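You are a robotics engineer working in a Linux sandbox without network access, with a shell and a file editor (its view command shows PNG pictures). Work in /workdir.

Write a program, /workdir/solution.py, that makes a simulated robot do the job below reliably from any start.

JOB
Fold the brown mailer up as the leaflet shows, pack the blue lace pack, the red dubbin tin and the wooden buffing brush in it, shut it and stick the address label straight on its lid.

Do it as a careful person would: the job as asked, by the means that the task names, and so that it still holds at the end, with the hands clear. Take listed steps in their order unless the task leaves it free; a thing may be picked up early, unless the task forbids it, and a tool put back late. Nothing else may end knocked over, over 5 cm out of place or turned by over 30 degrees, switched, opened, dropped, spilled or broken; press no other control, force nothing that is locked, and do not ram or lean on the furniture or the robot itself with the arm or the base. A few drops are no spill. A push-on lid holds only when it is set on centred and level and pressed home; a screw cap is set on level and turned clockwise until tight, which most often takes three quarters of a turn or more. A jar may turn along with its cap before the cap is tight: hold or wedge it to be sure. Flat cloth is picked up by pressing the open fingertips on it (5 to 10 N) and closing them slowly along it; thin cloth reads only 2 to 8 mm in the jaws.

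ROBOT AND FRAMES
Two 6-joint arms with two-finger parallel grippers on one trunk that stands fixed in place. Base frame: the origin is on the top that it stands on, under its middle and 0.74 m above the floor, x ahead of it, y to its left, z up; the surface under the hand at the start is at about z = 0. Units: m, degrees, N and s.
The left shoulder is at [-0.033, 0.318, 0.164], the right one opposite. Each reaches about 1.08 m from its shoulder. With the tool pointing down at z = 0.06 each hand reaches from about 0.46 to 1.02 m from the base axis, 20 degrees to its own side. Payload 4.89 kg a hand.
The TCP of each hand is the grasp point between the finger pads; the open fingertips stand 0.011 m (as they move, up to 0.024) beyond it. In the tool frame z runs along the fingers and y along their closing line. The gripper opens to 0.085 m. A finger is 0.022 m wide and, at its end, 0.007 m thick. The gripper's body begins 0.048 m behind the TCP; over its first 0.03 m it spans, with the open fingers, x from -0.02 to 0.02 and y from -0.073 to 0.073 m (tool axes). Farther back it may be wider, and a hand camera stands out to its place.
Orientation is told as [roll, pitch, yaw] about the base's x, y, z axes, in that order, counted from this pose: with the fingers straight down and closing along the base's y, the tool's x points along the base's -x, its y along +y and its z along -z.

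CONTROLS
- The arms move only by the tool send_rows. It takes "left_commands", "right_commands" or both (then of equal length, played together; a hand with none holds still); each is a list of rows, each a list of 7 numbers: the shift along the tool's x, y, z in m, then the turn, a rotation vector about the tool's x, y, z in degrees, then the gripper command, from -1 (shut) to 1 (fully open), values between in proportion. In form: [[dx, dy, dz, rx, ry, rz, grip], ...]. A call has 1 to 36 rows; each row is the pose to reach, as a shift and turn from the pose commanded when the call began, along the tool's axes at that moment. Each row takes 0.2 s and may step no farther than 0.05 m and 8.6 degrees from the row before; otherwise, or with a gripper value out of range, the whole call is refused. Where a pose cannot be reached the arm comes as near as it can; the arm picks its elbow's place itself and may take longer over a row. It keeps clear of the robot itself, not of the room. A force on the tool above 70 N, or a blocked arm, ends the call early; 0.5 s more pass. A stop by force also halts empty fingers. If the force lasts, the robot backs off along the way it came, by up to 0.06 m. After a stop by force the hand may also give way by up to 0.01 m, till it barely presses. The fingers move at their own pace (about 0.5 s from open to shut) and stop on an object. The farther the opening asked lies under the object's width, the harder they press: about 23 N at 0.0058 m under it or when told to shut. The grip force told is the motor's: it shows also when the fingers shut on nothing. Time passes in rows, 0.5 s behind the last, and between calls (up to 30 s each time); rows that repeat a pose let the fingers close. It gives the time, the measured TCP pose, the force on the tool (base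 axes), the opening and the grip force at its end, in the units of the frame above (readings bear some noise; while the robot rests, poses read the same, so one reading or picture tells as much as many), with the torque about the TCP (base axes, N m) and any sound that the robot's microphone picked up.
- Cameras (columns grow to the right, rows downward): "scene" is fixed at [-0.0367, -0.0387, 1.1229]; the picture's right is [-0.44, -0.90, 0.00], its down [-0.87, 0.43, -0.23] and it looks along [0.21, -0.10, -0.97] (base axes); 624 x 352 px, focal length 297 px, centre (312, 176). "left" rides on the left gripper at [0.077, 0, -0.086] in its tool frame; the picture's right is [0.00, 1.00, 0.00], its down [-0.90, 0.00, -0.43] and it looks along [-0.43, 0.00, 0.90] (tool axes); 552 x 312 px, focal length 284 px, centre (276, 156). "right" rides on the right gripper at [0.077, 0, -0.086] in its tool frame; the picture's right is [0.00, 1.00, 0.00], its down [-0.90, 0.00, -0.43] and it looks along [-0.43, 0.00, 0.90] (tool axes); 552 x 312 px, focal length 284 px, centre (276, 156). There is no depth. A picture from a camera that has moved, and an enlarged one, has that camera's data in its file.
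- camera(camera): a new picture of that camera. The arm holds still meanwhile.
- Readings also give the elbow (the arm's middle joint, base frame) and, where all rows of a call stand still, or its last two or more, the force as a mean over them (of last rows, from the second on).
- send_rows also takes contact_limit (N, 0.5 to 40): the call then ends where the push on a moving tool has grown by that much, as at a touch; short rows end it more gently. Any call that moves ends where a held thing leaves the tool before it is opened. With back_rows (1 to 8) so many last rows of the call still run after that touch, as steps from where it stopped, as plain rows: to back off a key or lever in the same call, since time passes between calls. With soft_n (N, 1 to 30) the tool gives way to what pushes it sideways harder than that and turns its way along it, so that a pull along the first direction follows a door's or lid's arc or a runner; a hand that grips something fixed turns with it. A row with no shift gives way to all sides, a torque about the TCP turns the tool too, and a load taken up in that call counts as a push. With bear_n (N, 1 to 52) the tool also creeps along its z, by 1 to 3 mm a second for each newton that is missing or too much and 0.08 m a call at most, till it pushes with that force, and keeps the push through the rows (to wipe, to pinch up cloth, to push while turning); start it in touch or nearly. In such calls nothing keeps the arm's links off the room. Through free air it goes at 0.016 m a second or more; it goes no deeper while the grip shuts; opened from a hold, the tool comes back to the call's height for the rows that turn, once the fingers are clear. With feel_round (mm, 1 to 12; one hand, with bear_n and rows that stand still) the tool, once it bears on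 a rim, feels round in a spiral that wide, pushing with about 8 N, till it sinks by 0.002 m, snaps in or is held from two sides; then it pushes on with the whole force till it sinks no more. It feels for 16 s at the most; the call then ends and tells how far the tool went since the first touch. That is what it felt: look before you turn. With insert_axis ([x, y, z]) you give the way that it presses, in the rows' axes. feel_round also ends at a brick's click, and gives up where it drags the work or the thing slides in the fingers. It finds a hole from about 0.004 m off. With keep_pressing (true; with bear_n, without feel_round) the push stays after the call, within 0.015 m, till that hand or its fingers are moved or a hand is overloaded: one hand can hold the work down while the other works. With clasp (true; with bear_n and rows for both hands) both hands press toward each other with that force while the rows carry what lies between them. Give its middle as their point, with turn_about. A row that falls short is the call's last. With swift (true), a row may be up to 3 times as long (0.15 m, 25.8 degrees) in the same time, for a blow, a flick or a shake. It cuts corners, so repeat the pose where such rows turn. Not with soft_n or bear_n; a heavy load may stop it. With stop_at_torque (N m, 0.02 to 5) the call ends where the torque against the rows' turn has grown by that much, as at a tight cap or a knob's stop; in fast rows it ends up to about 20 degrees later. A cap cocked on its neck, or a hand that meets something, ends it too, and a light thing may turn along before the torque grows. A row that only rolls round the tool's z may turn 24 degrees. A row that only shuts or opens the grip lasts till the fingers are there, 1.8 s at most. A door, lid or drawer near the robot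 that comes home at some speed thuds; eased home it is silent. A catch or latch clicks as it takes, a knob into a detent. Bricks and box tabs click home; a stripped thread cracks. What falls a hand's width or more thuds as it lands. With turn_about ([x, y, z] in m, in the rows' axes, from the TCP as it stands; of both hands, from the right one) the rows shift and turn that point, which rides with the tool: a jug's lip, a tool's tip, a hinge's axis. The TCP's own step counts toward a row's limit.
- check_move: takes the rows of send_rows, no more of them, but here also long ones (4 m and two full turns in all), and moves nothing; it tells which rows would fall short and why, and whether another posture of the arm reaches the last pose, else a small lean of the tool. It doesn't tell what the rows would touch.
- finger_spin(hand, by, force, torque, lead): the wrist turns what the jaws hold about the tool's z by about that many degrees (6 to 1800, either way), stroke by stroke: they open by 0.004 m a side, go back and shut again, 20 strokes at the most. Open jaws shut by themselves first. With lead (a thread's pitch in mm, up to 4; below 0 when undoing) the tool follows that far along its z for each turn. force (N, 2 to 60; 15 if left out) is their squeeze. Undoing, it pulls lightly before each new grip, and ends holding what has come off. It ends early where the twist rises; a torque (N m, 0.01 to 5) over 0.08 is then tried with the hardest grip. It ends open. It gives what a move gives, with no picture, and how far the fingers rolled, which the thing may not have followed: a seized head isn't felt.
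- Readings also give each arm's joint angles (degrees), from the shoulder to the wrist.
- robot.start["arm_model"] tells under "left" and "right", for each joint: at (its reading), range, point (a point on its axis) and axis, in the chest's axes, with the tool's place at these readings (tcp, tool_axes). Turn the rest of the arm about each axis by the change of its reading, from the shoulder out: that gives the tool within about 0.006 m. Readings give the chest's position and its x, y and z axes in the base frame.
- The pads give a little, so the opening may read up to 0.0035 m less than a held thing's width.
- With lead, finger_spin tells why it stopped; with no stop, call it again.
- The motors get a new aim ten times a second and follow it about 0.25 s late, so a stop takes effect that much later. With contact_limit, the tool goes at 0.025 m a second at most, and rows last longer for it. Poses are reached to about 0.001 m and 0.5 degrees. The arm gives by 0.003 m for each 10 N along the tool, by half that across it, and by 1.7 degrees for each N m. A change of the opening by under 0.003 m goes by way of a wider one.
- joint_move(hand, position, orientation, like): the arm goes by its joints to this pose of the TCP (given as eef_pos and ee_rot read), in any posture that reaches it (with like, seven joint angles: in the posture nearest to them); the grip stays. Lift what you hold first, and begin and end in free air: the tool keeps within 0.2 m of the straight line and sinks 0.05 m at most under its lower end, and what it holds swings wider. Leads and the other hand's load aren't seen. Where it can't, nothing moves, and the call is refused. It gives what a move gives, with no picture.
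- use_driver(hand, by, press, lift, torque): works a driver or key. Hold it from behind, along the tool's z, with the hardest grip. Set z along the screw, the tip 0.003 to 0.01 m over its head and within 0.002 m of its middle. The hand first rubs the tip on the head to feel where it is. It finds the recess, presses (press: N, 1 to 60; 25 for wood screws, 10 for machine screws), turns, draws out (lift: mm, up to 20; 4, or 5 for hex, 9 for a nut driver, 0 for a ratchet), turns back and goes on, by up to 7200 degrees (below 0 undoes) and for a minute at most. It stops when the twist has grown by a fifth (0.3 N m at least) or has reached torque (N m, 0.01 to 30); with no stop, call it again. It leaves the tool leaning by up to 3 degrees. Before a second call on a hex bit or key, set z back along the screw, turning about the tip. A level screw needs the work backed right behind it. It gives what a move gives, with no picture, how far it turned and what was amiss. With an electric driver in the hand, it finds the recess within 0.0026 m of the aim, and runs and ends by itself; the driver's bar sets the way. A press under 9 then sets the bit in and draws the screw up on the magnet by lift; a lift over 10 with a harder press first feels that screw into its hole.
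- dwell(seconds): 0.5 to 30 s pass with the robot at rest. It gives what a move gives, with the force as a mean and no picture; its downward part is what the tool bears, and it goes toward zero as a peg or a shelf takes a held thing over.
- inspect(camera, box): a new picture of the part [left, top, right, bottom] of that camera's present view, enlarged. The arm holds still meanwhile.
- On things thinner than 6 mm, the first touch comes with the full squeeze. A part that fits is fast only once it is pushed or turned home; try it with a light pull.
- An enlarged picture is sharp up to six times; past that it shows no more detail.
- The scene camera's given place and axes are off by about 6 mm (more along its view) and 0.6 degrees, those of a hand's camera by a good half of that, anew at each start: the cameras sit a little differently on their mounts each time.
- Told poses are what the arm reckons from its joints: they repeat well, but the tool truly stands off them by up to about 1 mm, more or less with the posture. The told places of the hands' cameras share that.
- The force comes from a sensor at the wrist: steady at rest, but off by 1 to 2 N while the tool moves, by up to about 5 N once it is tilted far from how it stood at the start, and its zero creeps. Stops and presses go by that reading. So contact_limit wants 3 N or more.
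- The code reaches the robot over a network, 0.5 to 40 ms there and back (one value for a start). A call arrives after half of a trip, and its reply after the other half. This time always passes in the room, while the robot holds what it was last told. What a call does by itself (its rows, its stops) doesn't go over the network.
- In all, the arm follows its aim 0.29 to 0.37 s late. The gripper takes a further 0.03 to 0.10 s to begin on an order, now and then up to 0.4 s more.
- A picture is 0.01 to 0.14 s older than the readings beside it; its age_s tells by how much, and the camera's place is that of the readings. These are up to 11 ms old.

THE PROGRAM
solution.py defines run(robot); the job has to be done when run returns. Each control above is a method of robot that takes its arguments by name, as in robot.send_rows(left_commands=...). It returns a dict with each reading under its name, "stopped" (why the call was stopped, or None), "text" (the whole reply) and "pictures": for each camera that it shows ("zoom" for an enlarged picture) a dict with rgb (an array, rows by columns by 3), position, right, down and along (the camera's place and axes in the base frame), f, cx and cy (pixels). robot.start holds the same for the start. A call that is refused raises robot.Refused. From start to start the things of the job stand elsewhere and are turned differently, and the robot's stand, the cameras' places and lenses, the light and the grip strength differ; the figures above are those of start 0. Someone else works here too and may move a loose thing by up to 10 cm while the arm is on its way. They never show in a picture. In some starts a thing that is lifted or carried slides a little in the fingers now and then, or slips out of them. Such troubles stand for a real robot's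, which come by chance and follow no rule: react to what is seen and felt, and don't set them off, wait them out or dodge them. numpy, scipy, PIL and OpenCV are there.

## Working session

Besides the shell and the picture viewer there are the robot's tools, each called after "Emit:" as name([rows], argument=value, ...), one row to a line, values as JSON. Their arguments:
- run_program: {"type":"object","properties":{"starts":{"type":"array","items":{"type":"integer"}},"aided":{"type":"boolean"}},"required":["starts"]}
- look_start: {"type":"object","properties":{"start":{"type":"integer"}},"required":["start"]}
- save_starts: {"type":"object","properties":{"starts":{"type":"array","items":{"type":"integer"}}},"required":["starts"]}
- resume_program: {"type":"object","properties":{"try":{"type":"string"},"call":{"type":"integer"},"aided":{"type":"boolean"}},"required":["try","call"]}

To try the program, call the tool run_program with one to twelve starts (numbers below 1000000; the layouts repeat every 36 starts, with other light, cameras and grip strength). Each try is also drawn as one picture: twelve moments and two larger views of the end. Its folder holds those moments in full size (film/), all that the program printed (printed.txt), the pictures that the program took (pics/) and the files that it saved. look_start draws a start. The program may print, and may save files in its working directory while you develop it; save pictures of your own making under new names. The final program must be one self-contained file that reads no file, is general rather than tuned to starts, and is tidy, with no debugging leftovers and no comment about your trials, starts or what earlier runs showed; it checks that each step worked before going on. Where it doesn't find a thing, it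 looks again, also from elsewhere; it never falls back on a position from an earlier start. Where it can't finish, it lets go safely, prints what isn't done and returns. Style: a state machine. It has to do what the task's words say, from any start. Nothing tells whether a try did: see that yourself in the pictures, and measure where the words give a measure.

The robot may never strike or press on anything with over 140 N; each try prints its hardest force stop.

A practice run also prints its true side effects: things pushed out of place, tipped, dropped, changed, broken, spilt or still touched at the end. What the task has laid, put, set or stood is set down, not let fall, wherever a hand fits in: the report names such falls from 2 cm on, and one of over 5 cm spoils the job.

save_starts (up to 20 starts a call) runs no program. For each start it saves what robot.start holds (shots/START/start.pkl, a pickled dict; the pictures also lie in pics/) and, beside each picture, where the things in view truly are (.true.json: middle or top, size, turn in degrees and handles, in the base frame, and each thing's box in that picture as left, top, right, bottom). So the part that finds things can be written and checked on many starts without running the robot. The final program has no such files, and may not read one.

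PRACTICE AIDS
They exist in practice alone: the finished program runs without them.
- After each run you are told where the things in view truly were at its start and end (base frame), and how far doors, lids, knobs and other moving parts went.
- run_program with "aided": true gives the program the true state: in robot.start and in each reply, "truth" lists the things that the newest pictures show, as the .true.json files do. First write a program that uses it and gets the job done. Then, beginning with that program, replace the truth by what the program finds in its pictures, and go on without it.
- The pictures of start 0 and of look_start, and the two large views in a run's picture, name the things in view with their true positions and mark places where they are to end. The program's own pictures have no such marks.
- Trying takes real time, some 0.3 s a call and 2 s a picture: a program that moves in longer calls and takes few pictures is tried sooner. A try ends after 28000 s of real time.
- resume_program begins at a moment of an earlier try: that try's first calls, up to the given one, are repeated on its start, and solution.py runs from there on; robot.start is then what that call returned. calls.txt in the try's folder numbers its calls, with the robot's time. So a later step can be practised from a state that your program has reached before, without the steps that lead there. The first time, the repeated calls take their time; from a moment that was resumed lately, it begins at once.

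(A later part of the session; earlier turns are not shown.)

View /workdir/pics/m.png

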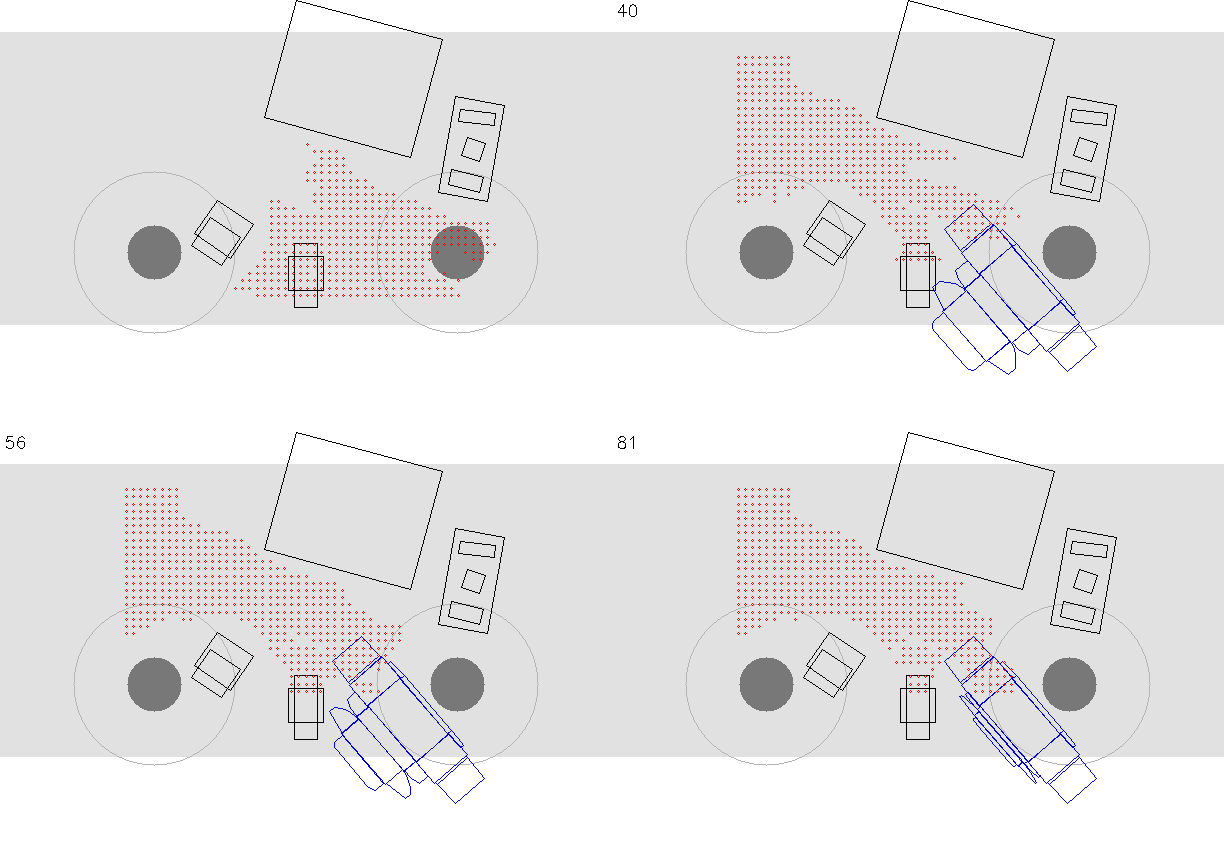

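Emit:
run_program(starts=[6,42,13,23,24,22,27], aided=true)

```text
start 6: the program ran to its end; ended at 22 s after 8 calls; force stops 0; side effects: kit label is still touched; picture: runs/084_start6/film.png
truly, at the start (base frame, m): brown mailer middle [0.169, -0.24, 0.002], turned 131.0 degrees; blue lace pack middle [0.146, -0.641, 0.018], turned 149.0 degrees; brown mailer inside top [0.166, -0.243, 0.003], turned 131.0 degrees; red dubbin tin middle [0.101, -0.719, 0.018], turned 145.0 degrees; wooden buffing brush middle [0.064, -0.801, 0.019], turned 156.0 degrees; address label middle [0.116, 0.056, 0.075], turned -78.0 degrees; mailer leaflet middle [0.58, -0.274, 0.133], turned -94.0 degrees; brown mailer front wall middle [0.243, -0.177, 0.002], turned to 0.0 degrees (shut 90.0, open 0.0); goods board middle [0.105, -0.721, 0.005], turned 153.0 degrees; brown mailer left front ear middle [0.324, -0.274, 0.002], turned to -0.0 degrees (shut 90.0, open 0.0); label feeder middle [0.152, 0.063, 0.038], turned -78.0 degrees; brown mailer right front ear middle [0.16, -0.081, 0.002], turned to -0.0 degrees (shut 90.0, open 0.0)
truly, at the end (base frame, m): brown mailer middle [0.169, -0.24, 0.002], turned 131.0 degrees; brown mailer inside top [0.166, -0.243, 0.003], turned 131.0 degrees; address label middle [0.106, 0.048, 0.176], turned -83.0 degrees; label feeder middle [0.152, 0.063, 0.038], turned -78.0 degrees; brown mailer right inner wall middle [0.023, -0.069, 0.002], turned to 0.0 degrees (shut 90.0, open 0.0); brown mailer right wall top middle [0.049, -0.1, 0.002], turned to 0.0 degrees (shut 90.0, open 0.0); brown mailer right front ear middle [0.16, -0.081, 0.002], turned to -0.0 degrees (shut 90.0, open 0.0); brown mailer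 right outer wall middle [0.077, -0.132, 0.002], turned to -0.0 degrees (shut 90.0, open 0.0); brown mailer right back ear middle [0.014, -0.206, 0.002], turned to 0.0 degrees (shut 90.0, open 0.0); brown mailer front wall middle [0.243, -0.177, 0.002], turned to 0.0 degrees (shut 90.0, open 0.0); brown mailer right lid wing middle [-0.056, -0.273, 0.002], turned to 0.0 degrees (shut 90.0, open 0.0)
truly, parts that move: brown mailer front wall turns from 90 (shut) to 0 (open) degrees: 0 at the start, 0 to 0 on the way, 0 at the end; brown mailer left front ear turns from 90 (shut) to 0 (open) degrees: -0 at the start, -0 to -0 on the way, -0 at the end; brown mailer right front ear turns from 90 (shut) to 0 (open) degrees: -0 at the start, -0 to -0 on the way, -0 at the end; brown mailer left outer wall turns from 90 (shut) to 0 (open) degrees: -0 at the start, -0 to -0 on the way, -0 at the end; brown mailer left wall top turns from 90 (shut) to 0 (open) degrees: 0 at the start, 0 to 0 on the way, 0 at the end; brown mailer left inner wall turns from 90 (shut) to 0 (open) degrees: 0 at the start, 0 to 0 on the way, 0 at the end; brown mailer right outer wall turns from 90 (shut) to 0 (open) degrees: -0 at the start, -0 to -0 on the way, -0 at the end; brown mailer right wall top turns from 90 (shut) to 0 (open) degrees: 0 at the start, 0 to 0 on the way, 0 at the end
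6 a45 b50 |under g51.9 F-1,-0,0 L-1,-0,0 |come g20.0 F-1,0,0 L-0,2,0 |shut g0.4 F-0,-2,1 L0,3,0 |peel g0.4 F-1,-0,1 L6,6,3 |leave g0.4 F-1,0,0 L5,-12,-5

start 42: the program ran to its end; ended at 21 s after 7 calls; force stops 0; side effects: kit label is still touched; picture: runs/084_start42/film.png
truly, at the start (base frame, m): brown mailer middle [0.169, -0.24, 0.002], turned 131.0 degrees; blue lace pack middle [0.146, -0.641, 0.018], turned 149.0 degrees; brown mailer inside top [0.166, -0.243, 0.003], turned 131.0 degrees; wooden buffing brush middle [0.064, -0.801, 0.019], turned 156.0 degrees; address label middle [0.116, 0.056, 0.075], turned -78.0 degrees; goods board middle [0.105, -0.721, 0.005], turned 153.0 degrees; mailer leaflet middle [0.58, -0.274, 0.133], turned -94.0 degrees
truly, at the end (base frame, m): brown mailer middle [0.169, -0.24, 0.002], turned 131.0 degrees; address label middle [0.103, 0.046, 0.176], turned -83.0 degrees; label feeder middle [0.152, 0.063, 0.038], turned -78.0 degrees; brown mailer right inner wall middle [0.023, -0.069, 0.002], turned to 0.0 degrees (shut 90.0, open 0.0); brown mailer right front ear middle [0.16, -0.081, 0.002], turned to -0.0 degrees (shut 90.0, open 0.0); brown mailer right wall top middle [0.049, -0.1, 0.002], turned to 0.0 degrees (shut 90.0, open 0.0); brown mailer right outer wall middle [0.077, -0.132, 0.002], turned to -0.0 degrees (shut 90.0, open 0.0); brown mailer right back ear middle [0.014, -0.206, 0.002], turned to 0.0 degrees (shut 90.0, open 0.0); brown mailer front wall middle [0.243, -0.177, 0.002], turned to 0.0 degrees (shut 90.0, open 0.0); brown mailer right lid wing middle [-0.056, -0.273, 0.002], turned to 0.0 degrees (shut 90.0, open 0.0)
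truly, parts that move: brown mailer right inner wall turns from 90 (shut) to 0 (open) degrees: 0 at the start, 0 to 0 on the way, 0 at the end; brown mailer right wall top turns from 90 (shut) to 0 (open) degrees: 0 at the start, 0 to 0 on the way, 0 at the end; brown mailer right front ear turns from 90 (shut) to 0 (open) degrees: -0 at the start, -0 to -0 on the way, -0 at the end; brown mailer right outer wall turns from 90 (shut) to 0 (open) degrees: -0 at the start, -0 to -0 on the way, -0 at the end; brown mailer right back ear turns from 90 (shut) to 0 (open) degrees: 0 at the start, 0 to 0 on the way, 0 at the end; brown mailer front wall turns from 90 (shut) to 0 (open) degrees: 0 at the start, 0 to 0 on the way, 0 at the end; brown mailer right lid wing turns from 90 (shut) to 0 (open) degrees: 0 at the start, 0 to 0 on the way, 0 at the end; brown mailer back wall turns from 90 (shut) to 0 (open) degrees: -0 at the start, -0 to -0 on the way, -0 at the end
6 a45 b62 |under g70.4 F-2,-0,-1 L-1,-0,0 |come g20.4 F-1,-0,-2 L0,4,0 |shut g0.4 F1,4,2 L0,4,0 |peel g0.4 F-1,-0,-1 L8,4,4 |leave g0.4 F-1,-0,-1 L6,-15,-5

start 13: the program ran to its end; ended at 14 s after 7 calls; force stops 0; side effects: kit label is still touched; picture: runs/084_start13/film.png
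truly, at the start (base frame, m): brown mailer middle [0.199, -0.214, 0.002], turned -157.0 degrees; blue lace pack middle [0.19, -0.811, 0.018], turned 37.0 degrees; brown mailer inside top [0.2, -0.218, 0.003], turned -157.0 degrees; red dubbin tin middle [0.135, -0.74, 0.018], turned 33.0 degrees; wooden buffing brush middle [0.072, -0.675, 0.019], turned 44.0 degrees; address label middle [0.114, 0.091, 0.075], turned -83.0 degrees; goods board middle [0.131, -0.743, 0.005], turned 41.0 degrees; brown mailer left inner wall middle [0.406, -0.126, 0.002], turned to 0.0 degrees (shut 90.0, open 0.0); brown mailer left wall top middle [0.368, -0.142, 0.002], turned to 0.0 degrees (shut 90.0, open 0.0); mailer leaflet middle [0.584, -0.293, 0.133], turned -88.0 degrees; brown mailer left outer wall middle [0.329, -0.159, 0.002], turned to -0.0 degrees (shut 90.0, open 0.0); brown mailer left front ear middle [0.278, -0.076, 0.002], turned to -0.0 degrees (shut 90.0, open 0.0); brown mailer left back ear middle [0.352, -0.253, 0.002], turned to 0.0 degrees (shut 90.0, open 0.0); brown mailer left lid wing middle [0.385, -0.345, 0.002], turned to 0.0 degrees (shut 90.0, open 0.0); brown mailer front wall middle [0.161, -0.124, 0.002], turned to 0.0 degrees (shut 90.0, open 0.0); brown mailer back wall middle [0.237, -0.304, 0.002], turned to -0.0 degrees (shut 90.0, open 0.0)
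truly, at the end (base frame, m): brown mailer middle [0.199, -0.214, 0.002], turned -157.0 degrees; blue lace pack middle [0.19, -0.811, 0.018], turned 37.0 degrees; brown mailer inside top [0.2, -0.218, 0.003], turned -157.0 degrees; red dubbin tin middle [0.135, -0.74, 0.018], turned 33.0 degrees; wooden buffing brush middle [0.072, -0.675, 0.019], turned 44.0 degrees; address label middle [0.103, 0.084, 0.174], turned -89.0 degrees; label feeder middle [0.15, 0.095, 0.038], turned -83.0 degrees; brown mailer front wall middle [0.161, -0.124, 0.002], turned to 0.0 degrees (shut 90.0, open 0.0); goods board middle [0.131, -0.743, 0.005], turned 41.0 degrees; brown mailer left front ear middle [0.278, -0.076, 0.002], turned to -0.0 degrees (shut 90.0, open 0.0); brown mailer right front ear middle [0.045, -0.175, 0.002], turned to -0.0 degrees (shut 90.0, open 0.0); brown mailer left outer wall middle [0.329, -0.159, 0.002], turned to -0.0 degrees (shut 90.0, open 0.0); brown mailer right outer wall middle [0.068, -0.269, 0.002], turned to -0.0 degrees (shut 90.0, open 0.0)
truly, parts that move: brown mailer left inner wall turns from 90 (shut) to 0 (open) degrees: 0 at the start, 0 to 0 on the way, 0 at the end; brown mailer left wall top turns from 90 (shut) to 0 (open) degrees: 0 at the start, 0 to 0 on the way, 0 at the end; brown mailer left outer wall turns from 90 (shut) to 0 (open) degrees: -0 at the start, -0 to -0 on the way, -0 at the end; brown mailer left front ear turns from 90 (shut) to 0 (open) degrees: -0 at the start, -0 to -0 on the way, -0 at the end; brown mailer left back ear turns from 90 (shut) to 0 (open) degrees: 0 at the start, 0 to 0 on the way, 0 at the end; brown mailer left lid wing turns from 90 (shut) to 0 (open) degrees: 0 at the start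, 0 to 0 on the way, 0 at the end; brown mailer front wall turns from 90 (shut) to 0 (open) degrees: 0 at the start, 0 to 0 on the way, 0 at the end; brown mailer back wall turns from 90 (shut) to 0 (open) degrees: -0 at the start, -0 to -0 on the way, -0 at the end
13 a15 b38 |under g42.0 F2,1,-0 L0,0,0 |come g20.0 F2,2,-1 L0,0,0 |shut g0.4 F4,4,1 L0,2,0 |peel g0.4 F3,1,-0 L6,2,2 |leave g0.4 F3,1,-1 L6,-12,-6

start 23: the program ran to its end; ended at 23 s after 7 calls; force stops 0; side effects: kit label is still touched; picture: runs/084_start23/film.png
truly, at the start (base frame, m): brown mailer middle [0.07, -0.22, 0.002], turned -87.0 degrees; blue lace pack middle [0.324, -0.642, 0.018], turned -27.0 degrees; brown mailer inside top [0.074, -0.22, 0.003], turned -87.0 degrees; red dubbin tin middle [0.364, -0.561, 0.018], turned -31.0 degrees; wooden buffing brush middle [0.395, -0.476, 0.019], turned -20.0 degrees; address label middle [0.133, 0.189, 0.075], turned -122.0 degrees; mailer leaflet middle [0.549, -0.17, 0.133], turned -83.0 degrees; brown mailer tuck flap middle [0.356, -0.205, 0.002], turned to -0.0 degrees (shut 90.0, open 0.0); brown mailer left lid wing middle [0.257, -0.089, 0.002], turned to 0.0 degrees (shut 90.0, open 0.0); brown mailer lid middle [0.263, -0.21, 0.002], turned to -0.0 degrees (shut 90.0, open 0.0); goods board middle [0.359, -0.559, 0.005], turned -23.0 degrees; brown mailer left back ear middle [0.16, -0.089, 0.002], turned to 0.0 degrees (shut 90.0, open 0.0); label feeder middle [0.164, 0.169, 0.038], turned -122.0 degrees
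truly, at the end (base frame, m): brown mailer middle [0.07, -0.22, 0.002], turned -87.0 degrees; blue lace pack middle [0.324, -0.642, 0.018], turned -27.0 degrees; brown mailer inside top [0.074, -0.22, 0.003], turned -87.0 degrees; red dubbin tin middle [0.364, -0.561, 0.018], turned -31.0 degrees; wooden buffing brush middle [0.395, -0.476, 0.019], turned -20.0 degrees; address label middle [0.125, 0.2, 0.174], turned -117.0 degrees; label feeder middle [0.164, 0.17, 0.038], turned -122.0 degrees; brown mailer left inner wall middle [0.058, 0.005, 0.002], turned to 0.0 degrees (shut 90.0, open 0.0); brown mailer left wall top middle [0.061, -0.036, 0.002], turned to 0.0 degrees (shut 90.0, open 0.0); brown mailer left lid wing middle [0.257, -0.089, 0.002], turned to 0.0 degrees (shut 90.0, open 0.0)
truly, parts that move: brown mailer tuck flap turns from 90 (shut) to 0 (open) degrees: -0 at the start, -0 to -0 on the way, -0 at the end; brown mailer left lid wing turns from 90 (shut) to 0 (open) degrees: 0 at the start, 0 to 0 on the way, 0 at the end; brown mailer lid turns from 90 (shut) to 0 (open) degrees: -0 at the start, -0 to -0 on the way, -0 at the end; brown mailer left back ear turns from 90 (shut) to 0 (open) degrees: 0 at the start, 0 to 0 on the way, 0 at the end; brown mailer left inner wall turns from 90 (shut) to 0 (open) degrees: 0 at the start, 0 to 0 on the way, 0 at the end; brown mailer left wall top turns from 90 (shut) to 0 (open) degrees: 0 at the start, 0 to 0 on the way, 0 at the end; brown mailer left outer wall turns from 90 (shut) to 0 (open) degrees: -0 at the start, -0 to -0 on the way, -0 at the end; brown mailer left front ear turns from 90 (shut) to 0 (open) degrees: -0 at the start, -0 to -0 on the way, -0 at the end
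23 a0 b50 |under g51.5 F-1,-0,0 L-1,-1,0 |come g19.4 F-1,0,0 L-2,1,0 |shut g0.4 F-1,2,1 L-3,3,0 |peel g0.4 F-1,-1,-0 L-10,4,-4 |leave g0.4 F-1,-0,-1 L-6,-13,5

start 24: the program ran to its end; ended at 22 s after 7 calls; force stops 0; side effects: kit label is still touched; picture: runs/084_start24/film.png
truly, at the start (base frame, m): brown mailer middle [0.303, -0.341, 0.002], turned 96.0 degrees; blue lace pack middle [0.099, -0.828, 0.018], turned 4.0 degrees; brown mailer inside top [0.299, -0.341, 0.003], turned 96.0 degrees; red dubbin tin middle [0.091, -0.738, 0.018], turned 0.0 degrees; wooden buffing brush middle [0.073, -0.65, 0.019], turned 11.0 degrees; address label middle [0.109, 0.101, 0.075], turned -101.0 degrees; mailer leaflet middle [0.581, -0.268, 0.133], turned -87.0 degrees; brown mailer right front ear middle [0.386, -0.205, 0.002], turned to -0.0 degrees (shut 90.0, open 0.0); brown mailer left front ear middle [0.411, -0.457, 0.002], turned to -0.0 degrees (shut 90.0, open 0.0); brown mailer front wall middle [0.399, -0.331, 0.002], turned to 0.0 degrees (shut 90.0, open 0.0); brown mailer right outer wall middle [0.288, -0.2, 0.002], turned to -0.0 degrees (shut 90.0, open 0.0); brown mailer left inner wall middle [0.325, -0.565, 0.002], turned to 0.0 degrees (shut 90.0, open 0.0); brown mailer left wall top middle [0.321, -0.524, 0.002], turned to 0.0 degrees (shut 90.0, open 0.0); brown mailer left outer wall middle [0.317, -0.482, 0.002], turned to -0.0 degrees (shut 90.0, open 0.0)
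truly, at the end (base frame, m): brown mailer middle [0.303, -0.341, 0.002], turned 96.0 degrees; blue lace pack middle [0.099, -0.828, 0.018], turned 4.0 degrees; brown mailer inside top [0.299, -0.341, 0.003], turned 96.0 degrees; red dubbin tin middle [0.091, -0.738, 0.018], turned 0.0 degrees; wooden buffing brush middle [0.073, -0.65, 0.019], turned 11.0 degrees; address label middle [0.096, 0.097, 0.176], turned -106.0 degrees; label feeder middle [0.145, 0.094, 0.038], turned -100.0 degrees; brown mailer right inner wall middle [0.28, -0.117, 0.002], turned to 0.0 degrees (shut 90.0, open 0.0); brown mailer right wall top middle [0.284, -0.158, 0.002], turned to 0.0 degrees (shut 90.0, open 0.0); brown mailer right lid wing middle [0.098, -0.24, 0.002], turned to 0.0 degrees (shut 90.0, open 0.0); brown mailer right back ear middle [0.194, -0.225, 0.002], turned to 0.0 degrees (shut 90.0, open 0.0)
truly, parts that move: brown mailer right front ear turns from 90 (shut) to 0 (open) degrees: -0 at the start, -0 to -0 on the way, -0 at the end; brown mailer left front ear turns from 90 (shut) to 0 (open) degrees: -0 at the start, -0 to -0 on the way, -0 at the end; brown mailer front wall turns from 90 (shut) to 0 (open) degrees: 0 at the start, 0 to 0 on the way, 0 at the end; brown mailer right outer wall turns from 90 (shut) to 0 (open) degrees: -0 at the start, -0 to -0 on the way, -0 at the end; brown mailer left inner wall turns from 90 (shut) to 0 (open) degrees: 0 at the start, 0 to 0 on the way, 0 at the end; brown mailer left wall top turns from 90 (shut) to 0 (open) degrees: 0 at the start, 0 to 0 on the way, 0 at the end; brown mailer left outer wall turns from 90 (shut) to 0 (open) degrees: -0 at the start, -0 to -0 on the way, -0 at the end; brown mailer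 right lid wing turns from 90 (shut) to 0 (open) degrees: 0 at the start, 0 to 0 on the way, 0 at the end
24 a30 b50 |under g51.3 F-2,-2,4 L0,0,0 |come g20.5 F-2,-1,4 L0,0,0 |shut g0.3 F-1,-2,4 L1,0,0 |peel g0.3 F-1,-1,4 L8,1,4 |leave g0.3 F-2,-1,4 L6,-12,-5

start 22: the program ran to its end; ended at 13 s after 6 calls; force stops 0; side effects: kit label is still touched; picture: runs/084_start22/film.png
truly, at the start (base frame, m): brown mailer middle [0.102, -0.204, 0.002], turned -113.0 degrees; blue lace pack middle [0.255, -0.612, 0.018], turned 91.0 degrees; brown mailer inside top [0.106, -0.205, 0.003], turned -113.0 degrees; wooden buffing brush middle [0.076, -0.627, 0.019], turned 98.0 degrees; address label middle [0.066, 0.147, 0.075], turned -89.0 degrees; mailer leaflet middle [0.545, -0.202, 0.133], turned -92.0 degrees; brown mailer left lid wing middle [0.327, -0.168, 0.002], turned to 0.0 degrees (shut 90.0, open 0.0); brown mailer left back ear middle [0.24, -0.125, 0.002], turned to 0.0 degrees (shut 90.0, open 0.0); brown mailer tuck flap middle [0.365, -0.315, 0.002], turned to -0.0 degrees (shut 90.0, open 0.0); brown mailer lid middle [0.28, -0.279, 0.002], turned to -0.0 degrees (shut 90.0, open 0.0); goods board middle [0.165, -0.619, 0.005], turned 95.0 degrees; brown mailer left inner wall middle [0.19, 0.004, 0.002], turned to 0.0 degrees (shut 90.0, open 0.0); brown mailer left wall top middle [0.174, -0.034, 0.002], turned to 0.0 degrees (shut 90.0, open 0.0); brown mailer left outer wall middle [0.158, -0.073, 0.002], turned to -0.0 degrees (shut 90.0, open 0.0); brown mailer back wall middle [0.192, -0.242, 0.002], turned to -0.0 degrees (shut 90.0, open 0.0)
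truly, at the end (base frame, m): brown mailer middle [0.102, -0.204, 0.002], turned -113.0 degrees; blue lace pack middle [0.255, -0.612, 0.018], turned 91.0 degrees; brown mailer inside top [0.106, -0.205, 0.003], turned -113.0 degrees; wooden buffing brush middle [0.076, -0.627, 0.019], turned 98.0 degrees; address label middle [0.054, 0.143, 0.174], turned -93.0 degrees; label feeder middle [0.106, 0.149, 0.038], turned -90.0 degrees; brown mailer left front ear middle [0.063, -0.05, 0.002], turned to -0.0 degrees (shut 90.0, open 0.0); brown mailer left inner wall middle [0.19, 0.004, 0.002], turned to 0.0 degrees (shut 90.0, open 0.0); brown mailer left wall top middle [0.174, -0.034, 0.002], turned to 0.0 degrees (shut 90.0, open 0.0); brown mailer left outer wall middle [0.158, -0.073, 0.002], turned to -0.0 degrees (shut 90.0, open 0.0); goods board middle [0.165, -0.619, 0.005], turned 95.0 degrees; brown mailer front wall middle [0.013, -0.166, 0.002], turned to 0.0 degrees (shut 90.0, open 0.0); brown mailer left back ear middle [0.24, -0.125, 0.002], turned to 0.0 degrees (shut 90.0, open 0.0)
truly, parts that move: brown mailer left lid wing turns from 90 (shut) to 0 (open) degrees: 0 at the start, 0 to 0 on the way, 0 at the end; brown mailer left back ear turns from 90 (shut) to 0 (open) degrees: 0 at the start, 0 to 0 on the way, 0 at the end; brown mailer tuck flap turns from 90 (shut) to 0 (open) degrees: -0 at the start, -0 to -0 on the way, -0 at the end; brown mailer lid turns from 90 (shut) to 0 (open) degrees: -0 at the start, -0 to -0 on the way, -0 at the end; brown mailer left inner wall turns from 90 (shut) to 0 (open) degrees: 0 at the start, 0 to 0 on the way, 0 at the end; brown mailer left wall top turns from 90 (shut) to 0 (open) degrees: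 0 at the start, 0 to 0 on the way, 0 at the end; brown mailer left outer wall turns from 90 (shut) to 0 (open) degrees: -0 at the start, -0 to -0 on the way, -0 at the end; brown mailer back wall turns from 90 (shut) to 0 (open) degrees: -0 at the start, -0 to -0 on the way, -0 at the end
22 a0 b62 |under g70.7 F1,-0,0 L0,0,-0 |come g19.6 F1,-0,-0 L-2,5,-2 |shut g0.7 F0,8,5 L-2,4,-1 |peel g0.4 F1,-0,-0 L5,5,5 |leave g0.4 F1,-1,-1 L4,-12,-4

start 27: the program ran to its end; ended at 23 s after 7 calls; force stops 0; side effects: kit label is still touched; picture: runs/084_start27/film.png
truly, at the start (base frame, m): brown mailer middle [0.266, -0.34, 0.002], turned 131.0 degrees; blue lace pack middle [0.336, -0.682, 0.018], turned 90.0 degrees; brown mailer inside top [0.263, -0.342, 0.003], turned 131.0 degrees; red dubbin tin middle [0.246, -0.683, 0.018], turned 86.0 degrees; wooden buffing brush middle [0.156, -0.695, 0.019], turned 97.0 degrees; address label middle [0.074, 0.103, 0.075], turned -86.0 degrees; goods board middle [0.246, -0.688, 0.005], turned 94.0 degrees; brown mailer right front ear middle [0.256, -0.181, 0.002], turned to -0.0 degrees (shut 90.0, open 0.0); mailer leaflet middle [0.593, -0.295, 0.133], turned -95.0 degrees; brown mailer front wall middle [0.339, -0.276, 0.002], turned to 0.0 degrees (shut 90.0, open 0.0); brown mailer right outer wall middle [0.173, -0.233, 0.002], turned to -0.0 degrees (shut 90.0, open 0.0); label feeder middle [0.111, 0.106, 0.038], turned -86.0 degrees; brown mailer right wall top middle [0.145, -0.201, 0.002], turned to 0.0 degrees (shut 90.0, open 0.0); brown mailer right inner wall middle [0.118, -0.17, 0.002], turned to 0.0 degrees (shut 90.0, open 0.0); brown mailer left lid wing middle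 [0.2, -0.558, 0.002], turned to 0.0 degrees (shut 90.0, open 0.0)
truly, at the end (base frame, m): brown mailer middle [0.266, -0.34, 0.002], turned 131.0 degrees; blue lace pack middle [0.336, -0.682, 0.018], turned 90.0 degrees; brown mailer inside top [0.263, -0.342, 0.003], turned 131.0 degrees; red dubbin tin middle [0.246, -0.683, 0.018], turned 86.0 degrees; wooden buffing brush middle [0.156, -0.695, 0.019], turned 97.0 degrees; address label middle [0.074, 0.116, 0.202], turned -83.0 degrees; label feeder middle [0.111, 0.105, 0.038], turned -86.0 degrees; brown mailer right inner wall middle [0.118, -0.17, 0.002], turned to 0.0 degrees (shut 90.0, open 0.0); brown mailer right wall top middle [0.145, -0.201, 0.002], turned to 0.0 degrees (shut 90.0, open 0.0); brown mailer right front ear middle [0.256, -0.181, 0.002], turned to -0.0 degrees (shut 90.0, open 0.0); brown mailer right outer wall middle [0.173, -0.233, 0.002], turned to -0.0 degrees (shut 90.0, open 0.0)
truly, parts that move: brown mailer right front ear turns from 90 (shut) to 0 (open) degrees: -0 at the start, -0 to -0 on the way, -0 at the end; brown mailer front wall turns from 90 (shut) to 0 (open) degrees: 0 at the start, 0 to 0 on the way, 0 at the end; brown mailer right outer wall turns from 90 (shut) to 0 (open) degrees: -0 at the start, -0 to -0 on the way, -0 at the end; brown mailer right wall top turns from 90 (shut) to 0 (open) degrees: 0 at the start, 0 to 0 on the way, 0 at the end; brown mailer right inner wall turns from 90 (shut) to 0 (open) degrees: 0 at the start, 0 to 0 on the way, 0 at the end; brown mailer left lid wing turns from 90 (shut) to 0 (open) degrees: 0 at the start, 0 to 0 on the way, 0 at the end; brown mailer right back ear turns from 90 (shut) to 0 (open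) degrees: 0 at the start, 0 to 0 on the way, 0 at the end
27 a-50 b50 |under g51.1 F-2,-0,-2 L0,-1,-0 |come g19.4 F-2,1,-2 L0,-1,-0 |shut g0.4 F-1,-2,-1 L-1,-1,-0 |peel g0.4 F-2,0,-2 L-14,-1,2 |leave g0.4 F-2,-0,-2 L-13,0,3
```

```bash
cd /workdir; wc -l src/*; ls dev; cat dev/build.sh
```

```text
   241 src/a_geom.py
   121 src/b_mailer.py
   443 src/c_strokes.py
   541 src/d_plan.py
   225 src/e_rig.py
   366 src/f_sight.py
   319 src/g_eyes.py
   379 src/h_job.py
  2635 total
__pycache__
aid.py
build.sh
cal.py
cal2.py
calls.py
col.py
d1.py
d2.py
d3.py
d4.py
data.py
diag.py
drags.py
ed.py
exp.py
fail.py
fake.py
fwmap.py
fwv.py
fwv2.py
kin.py
lab.py
layouts.py
lib.py
lifts.py
maps.py
mk.sh
mk_layouts.py
mont.py
ortho.py
peels.py
pr.py
pr2.py
pr3.py
pr4.py
probe.pkl
probe.py
probe2.pkl
rolls.py
st.py
stops.py
t1.py
t_full.py
t_head.py
t_label.py
t_layouts.py
t_peel.py
t_probe.py
t_push.py
t_rec.py
top.py
vm.py
vt.py
why_route.py
#!/bin/bash
# build.sh            -> clean solution.py ; build.sh - < test.py -> with dev aids and the test's run()
cd /workdir; cat src/*.py dev/aid.py > dev/lib.py
if [ $# -eq 0 ]; then cat src/*.py > solution.py; else cat dev/lib.py "$@" > solution.py; fi
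```

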